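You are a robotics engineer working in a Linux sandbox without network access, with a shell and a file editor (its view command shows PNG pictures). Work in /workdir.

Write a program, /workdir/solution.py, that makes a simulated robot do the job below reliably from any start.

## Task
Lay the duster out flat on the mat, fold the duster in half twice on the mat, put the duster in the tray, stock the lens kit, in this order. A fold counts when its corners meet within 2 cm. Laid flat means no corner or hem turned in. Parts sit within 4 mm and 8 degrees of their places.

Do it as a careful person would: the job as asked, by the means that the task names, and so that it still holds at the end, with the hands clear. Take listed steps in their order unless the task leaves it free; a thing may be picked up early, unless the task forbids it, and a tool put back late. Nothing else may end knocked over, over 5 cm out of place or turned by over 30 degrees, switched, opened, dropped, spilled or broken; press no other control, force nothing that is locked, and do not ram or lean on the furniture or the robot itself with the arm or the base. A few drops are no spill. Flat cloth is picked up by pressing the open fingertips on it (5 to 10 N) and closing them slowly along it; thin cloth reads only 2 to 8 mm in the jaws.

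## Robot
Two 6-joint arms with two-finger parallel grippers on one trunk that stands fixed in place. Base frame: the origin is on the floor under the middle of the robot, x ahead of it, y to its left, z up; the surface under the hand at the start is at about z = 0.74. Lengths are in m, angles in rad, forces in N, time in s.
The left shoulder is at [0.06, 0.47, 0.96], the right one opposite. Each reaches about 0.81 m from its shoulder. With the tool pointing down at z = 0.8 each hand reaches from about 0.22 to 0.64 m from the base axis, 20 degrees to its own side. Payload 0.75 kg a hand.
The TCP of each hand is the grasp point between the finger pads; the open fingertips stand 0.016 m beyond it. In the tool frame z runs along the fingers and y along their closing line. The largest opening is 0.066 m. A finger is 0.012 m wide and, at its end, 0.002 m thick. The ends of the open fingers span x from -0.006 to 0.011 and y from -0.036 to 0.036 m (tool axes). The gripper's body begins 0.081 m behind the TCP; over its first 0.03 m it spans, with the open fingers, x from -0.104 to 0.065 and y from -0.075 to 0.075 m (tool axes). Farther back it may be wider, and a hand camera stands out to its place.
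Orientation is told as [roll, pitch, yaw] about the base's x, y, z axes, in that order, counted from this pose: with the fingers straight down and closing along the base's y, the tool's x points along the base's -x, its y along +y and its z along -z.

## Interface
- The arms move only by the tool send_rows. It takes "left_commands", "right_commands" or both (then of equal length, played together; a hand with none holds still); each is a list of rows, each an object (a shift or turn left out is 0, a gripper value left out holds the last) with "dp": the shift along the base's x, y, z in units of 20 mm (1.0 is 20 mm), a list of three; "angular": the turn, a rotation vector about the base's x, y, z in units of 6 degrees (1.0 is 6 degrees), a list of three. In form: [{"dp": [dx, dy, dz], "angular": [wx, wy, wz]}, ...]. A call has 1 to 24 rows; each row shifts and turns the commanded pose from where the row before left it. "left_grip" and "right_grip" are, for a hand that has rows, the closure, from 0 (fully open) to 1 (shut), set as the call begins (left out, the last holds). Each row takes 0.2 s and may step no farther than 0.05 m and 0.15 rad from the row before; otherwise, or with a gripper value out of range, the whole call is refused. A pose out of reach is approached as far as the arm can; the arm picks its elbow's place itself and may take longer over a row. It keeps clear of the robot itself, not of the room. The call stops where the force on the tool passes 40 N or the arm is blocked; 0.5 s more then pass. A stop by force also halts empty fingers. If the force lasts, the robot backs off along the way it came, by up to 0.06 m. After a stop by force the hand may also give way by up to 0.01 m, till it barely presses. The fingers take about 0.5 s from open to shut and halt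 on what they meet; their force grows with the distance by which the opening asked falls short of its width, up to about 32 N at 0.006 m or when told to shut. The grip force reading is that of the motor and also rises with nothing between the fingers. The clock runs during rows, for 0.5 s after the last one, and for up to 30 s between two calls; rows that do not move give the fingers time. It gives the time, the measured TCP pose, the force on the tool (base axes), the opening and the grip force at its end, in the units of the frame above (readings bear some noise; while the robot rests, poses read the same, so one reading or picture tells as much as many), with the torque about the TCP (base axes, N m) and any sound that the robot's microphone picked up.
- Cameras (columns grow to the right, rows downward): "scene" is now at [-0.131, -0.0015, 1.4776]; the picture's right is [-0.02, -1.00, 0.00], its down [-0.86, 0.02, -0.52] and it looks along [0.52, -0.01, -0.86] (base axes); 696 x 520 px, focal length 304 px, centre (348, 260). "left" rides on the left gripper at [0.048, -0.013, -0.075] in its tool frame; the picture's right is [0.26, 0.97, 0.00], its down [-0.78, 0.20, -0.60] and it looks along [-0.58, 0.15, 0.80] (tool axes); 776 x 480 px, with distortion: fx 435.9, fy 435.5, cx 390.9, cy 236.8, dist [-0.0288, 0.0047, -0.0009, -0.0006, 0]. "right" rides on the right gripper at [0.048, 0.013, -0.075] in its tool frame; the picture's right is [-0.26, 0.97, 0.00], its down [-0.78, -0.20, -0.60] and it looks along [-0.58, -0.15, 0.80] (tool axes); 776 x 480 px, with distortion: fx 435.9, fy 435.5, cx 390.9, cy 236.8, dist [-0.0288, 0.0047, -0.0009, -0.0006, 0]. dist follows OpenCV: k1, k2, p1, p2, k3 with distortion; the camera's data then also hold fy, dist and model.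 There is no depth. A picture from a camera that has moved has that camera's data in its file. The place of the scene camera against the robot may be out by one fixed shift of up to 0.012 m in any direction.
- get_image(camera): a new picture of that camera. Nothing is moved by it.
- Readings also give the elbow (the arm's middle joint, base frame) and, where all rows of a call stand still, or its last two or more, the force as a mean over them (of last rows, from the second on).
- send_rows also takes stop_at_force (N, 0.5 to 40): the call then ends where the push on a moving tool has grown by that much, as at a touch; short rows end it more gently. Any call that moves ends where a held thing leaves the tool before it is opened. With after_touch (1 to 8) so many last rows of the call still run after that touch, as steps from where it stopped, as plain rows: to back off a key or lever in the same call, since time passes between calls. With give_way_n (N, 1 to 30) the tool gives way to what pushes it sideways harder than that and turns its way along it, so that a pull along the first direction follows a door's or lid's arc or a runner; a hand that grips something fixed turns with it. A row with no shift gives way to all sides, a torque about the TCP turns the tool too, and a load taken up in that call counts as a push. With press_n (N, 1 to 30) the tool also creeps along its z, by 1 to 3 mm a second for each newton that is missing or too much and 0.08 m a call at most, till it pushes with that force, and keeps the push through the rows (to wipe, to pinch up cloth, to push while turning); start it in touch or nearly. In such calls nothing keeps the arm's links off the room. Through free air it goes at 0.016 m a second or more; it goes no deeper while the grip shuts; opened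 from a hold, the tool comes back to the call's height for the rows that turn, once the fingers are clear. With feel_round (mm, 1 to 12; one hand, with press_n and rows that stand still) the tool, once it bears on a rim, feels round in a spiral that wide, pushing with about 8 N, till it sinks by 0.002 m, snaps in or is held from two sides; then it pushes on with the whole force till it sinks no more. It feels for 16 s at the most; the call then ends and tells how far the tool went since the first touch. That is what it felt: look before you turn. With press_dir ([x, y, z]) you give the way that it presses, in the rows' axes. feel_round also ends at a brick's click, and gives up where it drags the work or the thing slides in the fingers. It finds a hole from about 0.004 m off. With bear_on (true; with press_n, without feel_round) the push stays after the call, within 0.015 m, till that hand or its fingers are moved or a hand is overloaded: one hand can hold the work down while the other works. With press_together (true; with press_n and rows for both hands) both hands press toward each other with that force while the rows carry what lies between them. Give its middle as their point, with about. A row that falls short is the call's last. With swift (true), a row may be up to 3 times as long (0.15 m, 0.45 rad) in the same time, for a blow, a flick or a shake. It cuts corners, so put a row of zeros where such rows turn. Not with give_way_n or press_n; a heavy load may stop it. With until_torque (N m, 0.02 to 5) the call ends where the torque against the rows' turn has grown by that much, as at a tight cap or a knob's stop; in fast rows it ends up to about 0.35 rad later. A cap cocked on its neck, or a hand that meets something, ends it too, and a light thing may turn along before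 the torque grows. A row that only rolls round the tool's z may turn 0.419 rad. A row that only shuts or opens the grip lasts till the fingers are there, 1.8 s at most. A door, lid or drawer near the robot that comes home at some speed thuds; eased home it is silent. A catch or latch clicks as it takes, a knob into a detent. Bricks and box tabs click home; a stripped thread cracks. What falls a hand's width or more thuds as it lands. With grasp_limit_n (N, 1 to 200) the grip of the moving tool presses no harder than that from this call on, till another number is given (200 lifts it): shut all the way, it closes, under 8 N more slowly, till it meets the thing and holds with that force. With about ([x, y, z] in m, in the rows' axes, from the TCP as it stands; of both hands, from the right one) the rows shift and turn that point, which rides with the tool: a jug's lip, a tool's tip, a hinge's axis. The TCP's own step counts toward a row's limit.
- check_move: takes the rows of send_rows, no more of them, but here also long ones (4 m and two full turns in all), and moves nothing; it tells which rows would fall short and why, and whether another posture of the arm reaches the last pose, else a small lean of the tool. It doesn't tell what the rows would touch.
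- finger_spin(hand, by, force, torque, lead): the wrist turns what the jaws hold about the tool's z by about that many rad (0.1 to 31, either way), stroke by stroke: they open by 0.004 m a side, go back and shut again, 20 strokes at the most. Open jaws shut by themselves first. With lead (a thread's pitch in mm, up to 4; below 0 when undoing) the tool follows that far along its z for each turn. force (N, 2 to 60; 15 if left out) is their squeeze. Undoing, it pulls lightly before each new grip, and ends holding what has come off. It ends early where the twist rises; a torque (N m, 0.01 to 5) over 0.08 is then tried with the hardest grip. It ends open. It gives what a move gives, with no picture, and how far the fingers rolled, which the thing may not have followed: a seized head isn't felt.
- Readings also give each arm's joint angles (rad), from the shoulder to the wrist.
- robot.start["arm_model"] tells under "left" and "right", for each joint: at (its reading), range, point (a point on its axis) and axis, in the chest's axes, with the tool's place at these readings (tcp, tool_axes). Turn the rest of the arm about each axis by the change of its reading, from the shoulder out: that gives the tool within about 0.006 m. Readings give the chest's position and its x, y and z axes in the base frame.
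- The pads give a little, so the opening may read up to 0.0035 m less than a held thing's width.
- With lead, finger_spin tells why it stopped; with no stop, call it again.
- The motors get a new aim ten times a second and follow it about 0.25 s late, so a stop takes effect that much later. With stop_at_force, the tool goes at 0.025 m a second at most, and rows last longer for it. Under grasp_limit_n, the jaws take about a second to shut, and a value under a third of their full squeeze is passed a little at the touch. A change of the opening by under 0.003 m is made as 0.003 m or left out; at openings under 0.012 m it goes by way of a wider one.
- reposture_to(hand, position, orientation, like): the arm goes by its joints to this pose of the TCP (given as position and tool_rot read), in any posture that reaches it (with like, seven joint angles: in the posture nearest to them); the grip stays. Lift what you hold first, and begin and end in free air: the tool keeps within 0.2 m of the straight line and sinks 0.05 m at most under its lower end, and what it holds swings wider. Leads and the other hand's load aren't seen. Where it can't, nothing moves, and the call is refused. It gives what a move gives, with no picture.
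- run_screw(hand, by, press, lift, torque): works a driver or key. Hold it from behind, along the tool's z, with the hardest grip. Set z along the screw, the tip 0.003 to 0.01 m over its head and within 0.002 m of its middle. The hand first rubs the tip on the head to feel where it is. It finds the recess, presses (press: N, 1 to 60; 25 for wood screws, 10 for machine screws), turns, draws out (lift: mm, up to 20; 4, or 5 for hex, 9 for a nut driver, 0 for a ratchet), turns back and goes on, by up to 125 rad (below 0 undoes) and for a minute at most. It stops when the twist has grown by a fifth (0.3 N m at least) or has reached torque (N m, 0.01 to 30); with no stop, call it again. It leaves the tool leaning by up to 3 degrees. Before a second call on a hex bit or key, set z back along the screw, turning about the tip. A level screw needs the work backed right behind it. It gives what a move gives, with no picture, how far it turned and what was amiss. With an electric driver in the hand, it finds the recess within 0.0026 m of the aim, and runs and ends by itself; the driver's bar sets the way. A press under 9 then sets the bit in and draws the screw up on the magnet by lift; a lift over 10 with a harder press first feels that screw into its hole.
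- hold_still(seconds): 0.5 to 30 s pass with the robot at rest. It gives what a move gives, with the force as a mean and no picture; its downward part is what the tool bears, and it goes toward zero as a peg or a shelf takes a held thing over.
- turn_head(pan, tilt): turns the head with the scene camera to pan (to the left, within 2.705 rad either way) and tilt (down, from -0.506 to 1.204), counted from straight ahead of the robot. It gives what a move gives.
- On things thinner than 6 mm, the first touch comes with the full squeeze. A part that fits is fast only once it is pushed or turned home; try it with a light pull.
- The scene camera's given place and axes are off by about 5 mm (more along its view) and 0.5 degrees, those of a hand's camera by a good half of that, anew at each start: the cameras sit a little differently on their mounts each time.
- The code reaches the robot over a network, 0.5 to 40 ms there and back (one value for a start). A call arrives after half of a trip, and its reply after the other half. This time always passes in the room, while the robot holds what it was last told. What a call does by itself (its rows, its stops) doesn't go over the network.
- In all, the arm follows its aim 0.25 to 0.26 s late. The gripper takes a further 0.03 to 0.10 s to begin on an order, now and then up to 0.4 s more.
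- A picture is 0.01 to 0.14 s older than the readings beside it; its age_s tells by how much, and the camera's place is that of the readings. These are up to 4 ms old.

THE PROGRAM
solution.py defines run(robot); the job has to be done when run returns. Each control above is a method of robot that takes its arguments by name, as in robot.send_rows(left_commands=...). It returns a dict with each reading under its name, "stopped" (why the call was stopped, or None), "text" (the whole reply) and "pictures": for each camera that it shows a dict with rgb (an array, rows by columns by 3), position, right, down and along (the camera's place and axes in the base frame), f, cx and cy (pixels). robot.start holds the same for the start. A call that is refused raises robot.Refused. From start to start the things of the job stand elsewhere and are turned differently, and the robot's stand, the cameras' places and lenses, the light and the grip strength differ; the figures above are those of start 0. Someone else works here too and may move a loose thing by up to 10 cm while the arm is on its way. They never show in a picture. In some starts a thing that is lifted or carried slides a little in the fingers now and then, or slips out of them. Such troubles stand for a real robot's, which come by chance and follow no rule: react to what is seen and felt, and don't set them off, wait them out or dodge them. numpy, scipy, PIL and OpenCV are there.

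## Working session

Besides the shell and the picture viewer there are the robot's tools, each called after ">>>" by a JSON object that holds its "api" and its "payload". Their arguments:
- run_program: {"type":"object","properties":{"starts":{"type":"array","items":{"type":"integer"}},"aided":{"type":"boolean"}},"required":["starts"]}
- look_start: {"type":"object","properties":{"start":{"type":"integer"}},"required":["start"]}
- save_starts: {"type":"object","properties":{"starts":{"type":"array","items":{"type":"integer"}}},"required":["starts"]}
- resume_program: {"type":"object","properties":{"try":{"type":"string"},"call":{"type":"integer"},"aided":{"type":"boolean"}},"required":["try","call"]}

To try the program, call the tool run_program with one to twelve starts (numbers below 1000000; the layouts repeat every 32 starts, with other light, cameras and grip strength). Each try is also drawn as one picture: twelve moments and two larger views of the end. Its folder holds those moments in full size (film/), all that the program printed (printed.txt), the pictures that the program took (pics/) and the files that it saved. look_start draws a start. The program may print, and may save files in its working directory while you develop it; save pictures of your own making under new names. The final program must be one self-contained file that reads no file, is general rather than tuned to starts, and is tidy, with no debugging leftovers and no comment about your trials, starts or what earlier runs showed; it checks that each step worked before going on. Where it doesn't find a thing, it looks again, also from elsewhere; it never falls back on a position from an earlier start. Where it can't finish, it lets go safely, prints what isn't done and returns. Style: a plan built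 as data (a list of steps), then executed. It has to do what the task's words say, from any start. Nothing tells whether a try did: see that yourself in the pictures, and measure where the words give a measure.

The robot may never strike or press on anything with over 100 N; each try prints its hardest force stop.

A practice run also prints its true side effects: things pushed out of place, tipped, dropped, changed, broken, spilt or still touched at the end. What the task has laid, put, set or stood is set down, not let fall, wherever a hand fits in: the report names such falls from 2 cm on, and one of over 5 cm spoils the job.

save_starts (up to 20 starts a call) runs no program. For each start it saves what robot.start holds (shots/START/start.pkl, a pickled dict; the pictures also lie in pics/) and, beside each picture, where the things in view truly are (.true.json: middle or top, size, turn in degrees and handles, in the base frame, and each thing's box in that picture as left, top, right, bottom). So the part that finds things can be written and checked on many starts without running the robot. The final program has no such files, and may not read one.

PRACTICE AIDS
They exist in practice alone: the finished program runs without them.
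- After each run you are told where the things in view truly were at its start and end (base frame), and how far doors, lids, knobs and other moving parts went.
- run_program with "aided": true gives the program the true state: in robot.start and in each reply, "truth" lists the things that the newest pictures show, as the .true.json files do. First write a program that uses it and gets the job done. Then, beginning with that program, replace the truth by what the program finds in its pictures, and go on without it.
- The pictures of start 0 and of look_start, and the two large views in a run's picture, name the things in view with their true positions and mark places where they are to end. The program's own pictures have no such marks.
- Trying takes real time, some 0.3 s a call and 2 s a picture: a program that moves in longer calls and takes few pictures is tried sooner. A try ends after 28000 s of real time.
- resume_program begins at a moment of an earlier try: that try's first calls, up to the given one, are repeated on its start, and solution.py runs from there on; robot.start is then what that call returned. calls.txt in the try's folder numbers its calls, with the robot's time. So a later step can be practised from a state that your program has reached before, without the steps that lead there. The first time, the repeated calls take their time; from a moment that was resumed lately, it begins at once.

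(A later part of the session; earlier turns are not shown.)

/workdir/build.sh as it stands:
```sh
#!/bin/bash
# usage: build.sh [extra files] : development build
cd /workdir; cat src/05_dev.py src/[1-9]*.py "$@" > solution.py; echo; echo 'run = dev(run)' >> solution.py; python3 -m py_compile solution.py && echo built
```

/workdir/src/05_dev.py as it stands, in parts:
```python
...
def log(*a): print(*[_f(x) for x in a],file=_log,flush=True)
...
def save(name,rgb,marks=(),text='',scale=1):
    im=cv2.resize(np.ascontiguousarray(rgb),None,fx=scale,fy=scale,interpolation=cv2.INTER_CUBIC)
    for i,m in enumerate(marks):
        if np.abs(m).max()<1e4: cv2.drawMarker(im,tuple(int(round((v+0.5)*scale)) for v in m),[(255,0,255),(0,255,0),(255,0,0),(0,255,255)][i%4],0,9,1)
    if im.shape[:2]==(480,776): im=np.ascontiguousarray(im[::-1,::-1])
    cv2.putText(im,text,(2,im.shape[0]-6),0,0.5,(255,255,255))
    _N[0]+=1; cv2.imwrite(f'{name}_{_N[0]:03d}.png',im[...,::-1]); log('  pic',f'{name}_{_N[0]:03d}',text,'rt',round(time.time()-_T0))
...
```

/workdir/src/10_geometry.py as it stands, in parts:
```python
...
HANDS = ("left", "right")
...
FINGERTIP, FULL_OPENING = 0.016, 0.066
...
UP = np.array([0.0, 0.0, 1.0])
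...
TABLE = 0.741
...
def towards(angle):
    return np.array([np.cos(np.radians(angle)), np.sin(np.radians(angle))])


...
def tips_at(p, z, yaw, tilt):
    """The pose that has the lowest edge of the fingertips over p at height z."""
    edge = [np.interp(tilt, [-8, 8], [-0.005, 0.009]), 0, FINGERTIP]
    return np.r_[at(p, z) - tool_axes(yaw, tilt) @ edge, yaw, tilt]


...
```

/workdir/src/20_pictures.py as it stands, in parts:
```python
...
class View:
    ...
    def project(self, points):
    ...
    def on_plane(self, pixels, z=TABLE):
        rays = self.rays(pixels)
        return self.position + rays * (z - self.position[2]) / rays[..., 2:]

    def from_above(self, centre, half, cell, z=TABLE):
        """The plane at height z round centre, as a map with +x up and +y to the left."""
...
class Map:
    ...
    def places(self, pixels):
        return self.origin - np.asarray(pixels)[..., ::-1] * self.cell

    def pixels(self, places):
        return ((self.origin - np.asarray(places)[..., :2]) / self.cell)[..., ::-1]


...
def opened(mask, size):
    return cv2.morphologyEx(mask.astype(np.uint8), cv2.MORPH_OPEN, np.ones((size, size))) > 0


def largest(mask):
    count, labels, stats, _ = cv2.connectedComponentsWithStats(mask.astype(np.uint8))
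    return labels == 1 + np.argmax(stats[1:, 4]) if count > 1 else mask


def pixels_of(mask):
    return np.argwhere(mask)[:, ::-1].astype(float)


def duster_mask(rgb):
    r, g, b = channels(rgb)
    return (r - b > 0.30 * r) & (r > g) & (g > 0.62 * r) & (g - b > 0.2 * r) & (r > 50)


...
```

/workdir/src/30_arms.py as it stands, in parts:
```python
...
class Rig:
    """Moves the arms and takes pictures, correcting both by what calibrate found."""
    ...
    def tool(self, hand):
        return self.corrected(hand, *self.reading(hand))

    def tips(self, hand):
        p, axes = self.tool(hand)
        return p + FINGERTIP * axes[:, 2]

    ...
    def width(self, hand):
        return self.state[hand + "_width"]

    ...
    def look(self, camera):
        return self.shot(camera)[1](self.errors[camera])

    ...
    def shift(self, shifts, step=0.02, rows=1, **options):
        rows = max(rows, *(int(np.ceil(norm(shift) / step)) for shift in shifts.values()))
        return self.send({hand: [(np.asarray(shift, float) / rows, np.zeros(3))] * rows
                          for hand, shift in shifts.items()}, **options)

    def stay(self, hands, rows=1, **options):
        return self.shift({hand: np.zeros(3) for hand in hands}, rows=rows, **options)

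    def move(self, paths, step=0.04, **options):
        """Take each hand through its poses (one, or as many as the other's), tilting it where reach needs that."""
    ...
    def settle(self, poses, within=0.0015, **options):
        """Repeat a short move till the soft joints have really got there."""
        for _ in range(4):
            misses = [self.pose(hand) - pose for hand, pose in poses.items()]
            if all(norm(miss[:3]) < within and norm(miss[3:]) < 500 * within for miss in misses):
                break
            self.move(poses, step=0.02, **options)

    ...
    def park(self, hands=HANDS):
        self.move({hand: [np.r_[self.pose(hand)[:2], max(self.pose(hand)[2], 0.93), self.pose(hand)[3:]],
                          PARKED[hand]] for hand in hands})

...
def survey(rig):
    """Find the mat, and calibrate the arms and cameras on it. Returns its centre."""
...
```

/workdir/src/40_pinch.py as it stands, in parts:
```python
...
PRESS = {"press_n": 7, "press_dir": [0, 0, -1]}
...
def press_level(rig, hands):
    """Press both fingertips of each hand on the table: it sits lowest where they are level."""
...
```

View /workdir/pics/a.png

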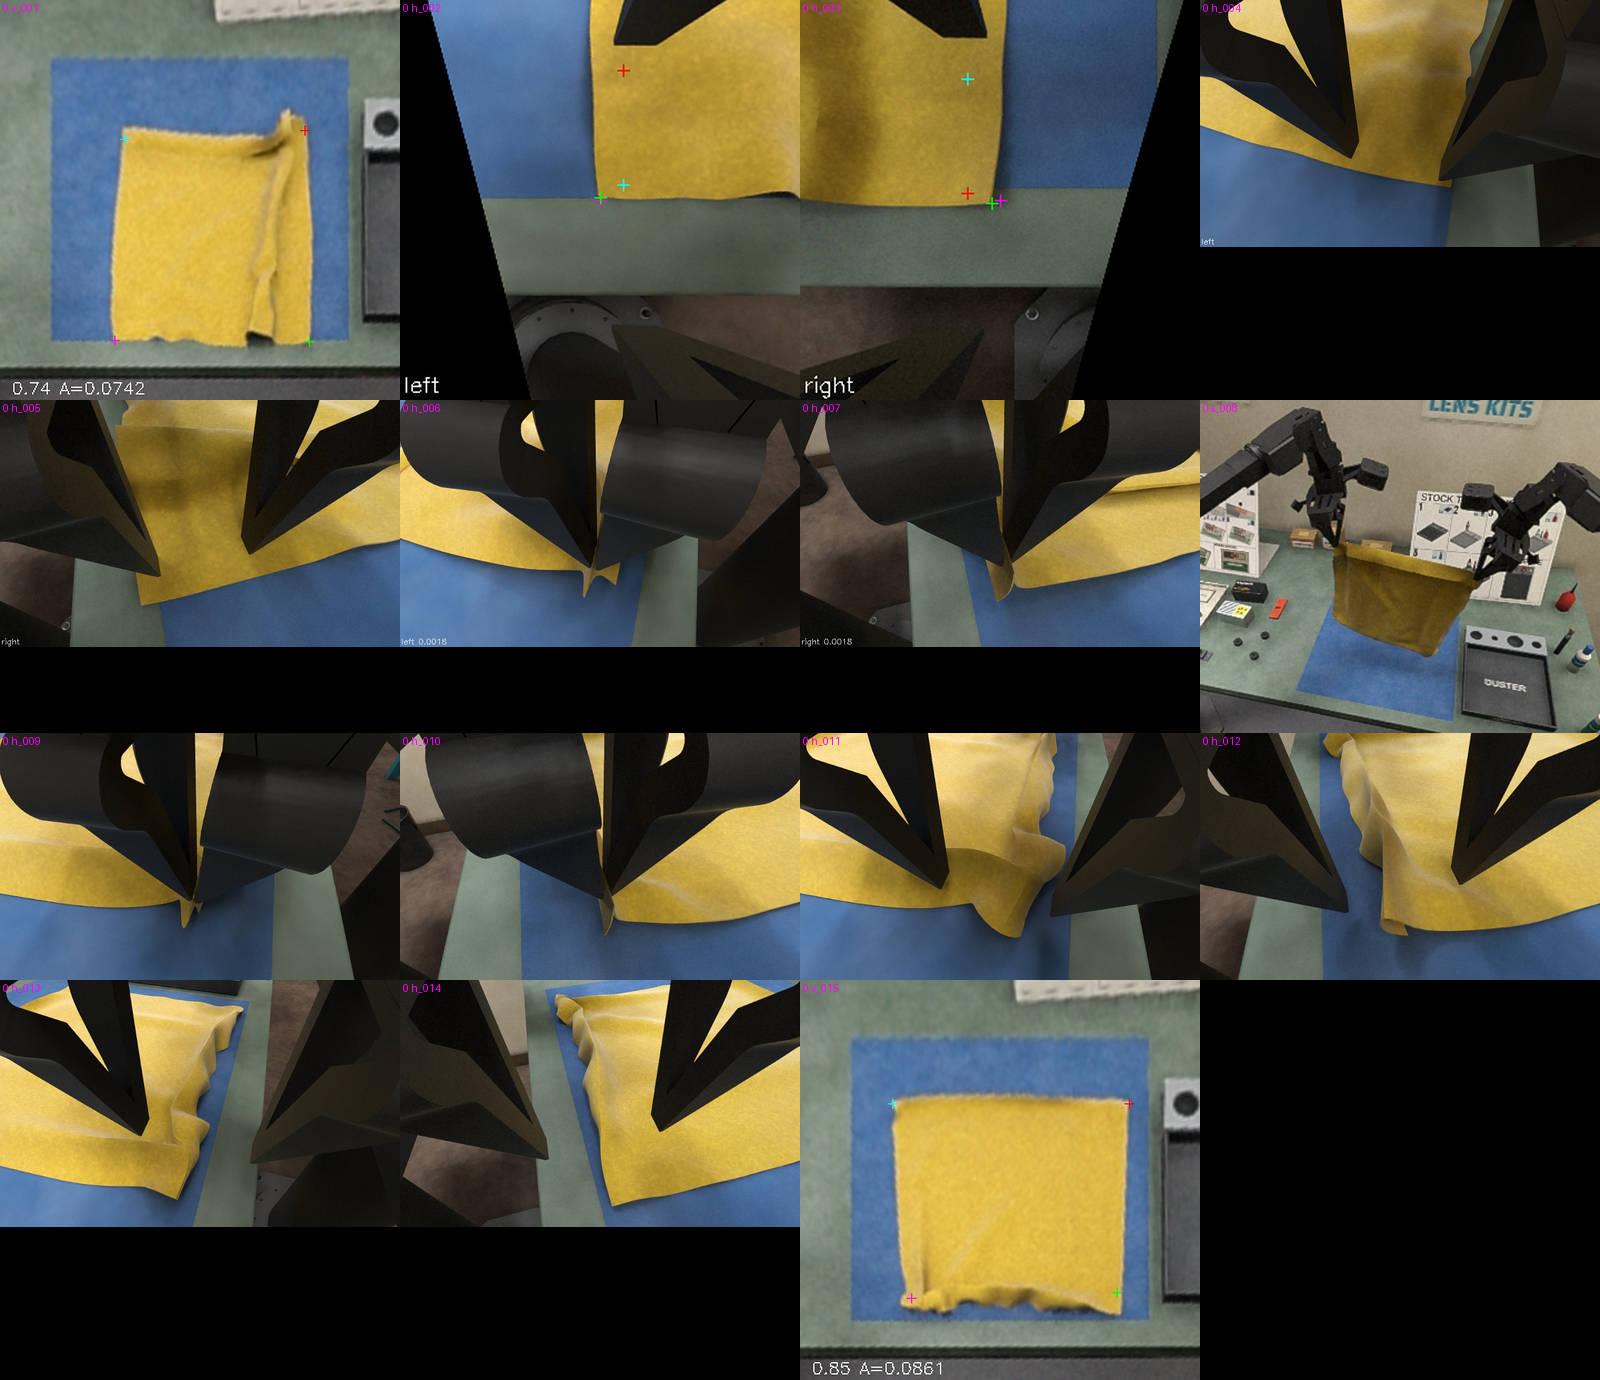

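View /workdir/start0/pics/000_scene.png

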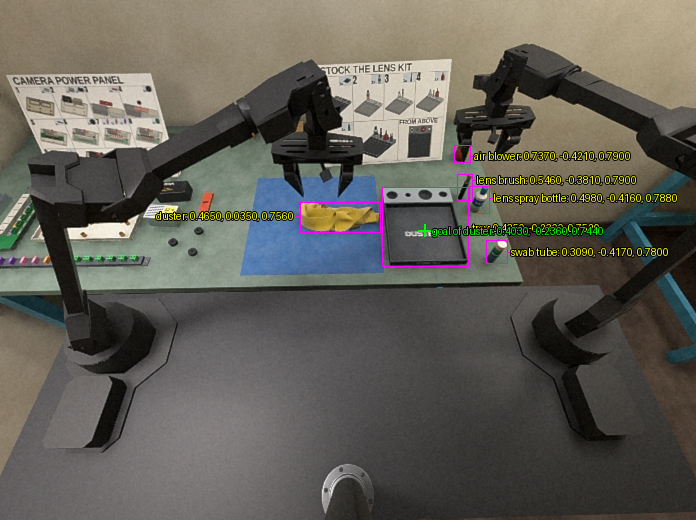

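```bash
cd /workdir; cat > dev/xl.py <<'EOF'
def top(rig,mat,tag=''):
    v=rig.look('scene'); m=v.from_above(mat,0.27,0.0015); t=TRUTH.get('duster')
    A=largest(duster_mask(m.rgb)).sum()*0.0015**2
    log('TOP',tag,t and (t['own_corners'],t['lies_open'],t['top_z']),A)
    save('v',m.rgb,[m.pixels(v.on_plane(v.project(p))) for p in t['own_corners']] if t else [],f"{tag} {t and t['lies_open']} A={A:.4f}")
def own(): return np.array(TRUTH['duster']['own_corners'])
def near_own(p): c=own(); return c[np.argmin(norm(c[:,:2]-p[:2],axis=1))]
def hp(rig,h,text=''):
    v=rig.look(h); c=near_own(rig.tips(h)); p,a=rig.tool(h); w=rig.width(h)/2
    im=v.rgb.copy(); rel=a.T@(c-rig.tips(h))*1000
    for m,col in [(v.project(c),(255,0,0))]+[(v.project(p+a@[0.0025,s*w,FINGERTIP]),(0,255,0)) for s in (-1,1)]:
        cv2.drawMarker(im,tuple(int(x) for x in np.clip(m,-999,999)),col,0,9,1)
    im=np.ascontiguousarray(im[::-1,::-1][130:480,160:620])
    save('h',im,text=f"{h[0]} {text} w{rig.width(h)*1000:.1f} rel{rel.round().astype(int).tolist()}")
def find_tip(rig,h,p,out):
    patch=rig.look(h).from_above(p,0.07,0.0005,TABLE+0.001); cl=patch.places(pixels_of(opened(duster_mask(patch.rgb),5)))
    cl=cl[norm(cl-p,axis=1)<0.03]; t=cl[np.argmax(cl@out)]; log('tip',h,t,near_own(t)); return t
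EOF
cat > dev/x3.py <<'EOF'
def run(robot):
    rig=Rig(robot); mat=survey(rig); rig.park(); top(rig,mat)
    P={'left':near_own(np.array([0.56,0.24]))[:2],'right':near_own(np.array([0.56,-0.07]))[:2]}
    out={'left':towards(45),'right':towards(-45)}; W={'left':(-45,5),'right':(45,21)}; D={'left':0.014,'right':0.024}; O=0.036
    rig.move({h:[tips_at(P[h],0.86,*W[h]),tips_at(P[h]-0.01*towards(W[h][0]),0.78,*W[h])] for h in HANDS})
    T={h:find_tip(rig,h,P[h],out[h]) for h in HANDS}
    poses={h:tips_at(T[h]+out[h]*(O/2-D[h]),TABLE+0.009,*W[h]) for h in HANDS}
    rig.move({h:poses[h]+[0,0,0.012,0,0] for h in HANDS},step=0.015,grip=dict.fromkeys(HANDS,O)); rig.settle(poses,0.0015)
    press_level(rig,HANDS)
    for h in HANDS: hp(rig,h,'pressed')
    for o in (0.02,0.012,0.0):
        rig.stay(HANDS,grip=dict.fromkeys(HANDS,o),**PRESS)
        for h in HANDS: hp(rig,h)
    rig.shift({h:0.04*UP for h in HANDS})
    for h in HANDS: hp(rig,h,'lifted')
    rig.settle({h:tips_at(T[h]+0.01*out[h],TABLE+0.008,*W[h]) for h in HANDS},0.003)
    rig.stay(HANDS,grip=dict.fromkeys(HANDS,0.04)); rig.shift({h:0.04*UP for h in HANDS})
    for h in HANDS: hp(rig,h,'released')
    rig.park(); top(rig,mat)
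EOF
./build.sh dev/xl.py dev/x3.py; tail -5 runs/016_start0/calls.txt | cut -c1-200
```

```text
built
115 140.1 s send_rows
116 140.1 s get_image
117 140.1 s get_image
118 144.3 s send_rows
119 144.3 s get_image
```

>>> {"api": "resume_program", "payload": {"try": "016_start0", "call": 118, "aided": true}}

```text
start 0: the program ran to its end; ended at 192 s after 51 calls; force stops 0; side effects: none; picture: runs/017_start0/film.png
truly, at the start (base frame, m): duster middle [0.465, 0.035, 0.756], its own corners [[0.46, 0.122, 0.741], [0.512, 0.048, 0.754], [0.449, -0.105, 0.743], [0.418, 0.025, 0.745]], 19% lying open; mat top [0.463, 0.089, 0.741], turned -90.0 degrees; tray top [0.403, -0.236, 0.744], turned -90.0 degrees; lens spray bottle middle [0.498, -0.416, 0.788], turned -163.0 degrees; lens brush middle [0.546, -0.381, 0.79], turned -57.0 degrees; air blower middle [0.737, -0.421, 0.79], turned 53.0 degrees; swab tube middle [0.309, -0.417, 0.78], turned 154.0 degrees; tray middle [0.435, -0.236, 0.752], turned -90.0 degrees
truly, at the end (base frame, m): duster middle [0.428, 0.089, 0.744], its own corners [[0.284, 0.207, 0.745], [0.306, -0.068, 0.743], [0.567, -0.067, 0.743], [0.576, 0.24, 0.741]], 91% lying open; mat top [0.463, 0.089, 0.741], turned -90.0 degrees; tray top [0.403, -0.236, 0.744], turned -90.0 degrees; lens spray bottle middle [0.498, -0.416, 0.788], turned -163.0 degrees; lens brush middle [0.546, -0.381, 0.79], turned -57.0 degrees; air blower middle [0.737, -0.421, 0.79], turned 53.0 degrees; swab tube middle [0.309, -0.417, 0.78], turned 154.0 degrees; thumb nut middle [0.348, 0.434, 0.747], turned -90.0 degrees; thumb nut middle [0.383, 0.499, 0.747], turned -90.0 degrees; screw terminal middle [0.323, 0.584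, 0.756], turned -90.0 degrees; thumb nut middle [0.423, 0.434, 0.747], turned -90.0 degrees; screw terminal middle [0.323, 0.616, 0.756], turned -90.0 degrees; supply module middle [0.473, 0.544, 0.761], turned -95.0 degrees; tray middle [0.435, -0.236, 0.752], turned -90.0 degrees; clamp bar middle [0.538, 0.439, 0.744], turned 0.0 degrees
```

```bash
cd /workdir; grep -v '^  ' runs/017_start0/log.txt | cut -c1-260; python3 dev/m.py 017 4 400 v,h 2 99
```

```text
calibrated [0.462, 0.089] [[[0.0, -0.3, -0.0], [-7.0, -0.0, 9.0]], ['left', [-0.4, 0.3, -0.4, 1.0, 0.2, -0.7], [2.0, 1.0, -1.0]], ['right', [0.9, 0.3, -0.3, -2.5, -0.2, 0.8], [1.0, 3.0, 0.0]]] rms px 0.3579 [190, 151, 151, 166, 168, 171, 159]
TOP  [[[0.302, 0.208, 0.741], [0.31, -0.068, 0.742], [0.561, -0.084, 0.746], [0.556, 0.231, 0.751]], 0.85, 0.771] 0.0861
tip left [0.562, 0.228] [0.556, 0.231, 0.751]
tip right [0.564, -0.081] [0.561, -0.084, 0.746]
level {'left': -2.3675, 'right': 1.2885} {'left': [-1.6705, 0.7418], 'right': [1.7029, 0.7443]}
level {'left': -2.3675, 'right': 1.2885} {'left': [-2.3544, 0.7417], 'right': [1.5967, 0.7443]}
TOP  [[[0.284, 0.207, 0.745], [0.306, -0.068, 0.743], [0.567, -0.067, 0.743], [0.576, 0.24, 0.741]], 0.91, 0.768] 0.091
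(1600, 1312)
```

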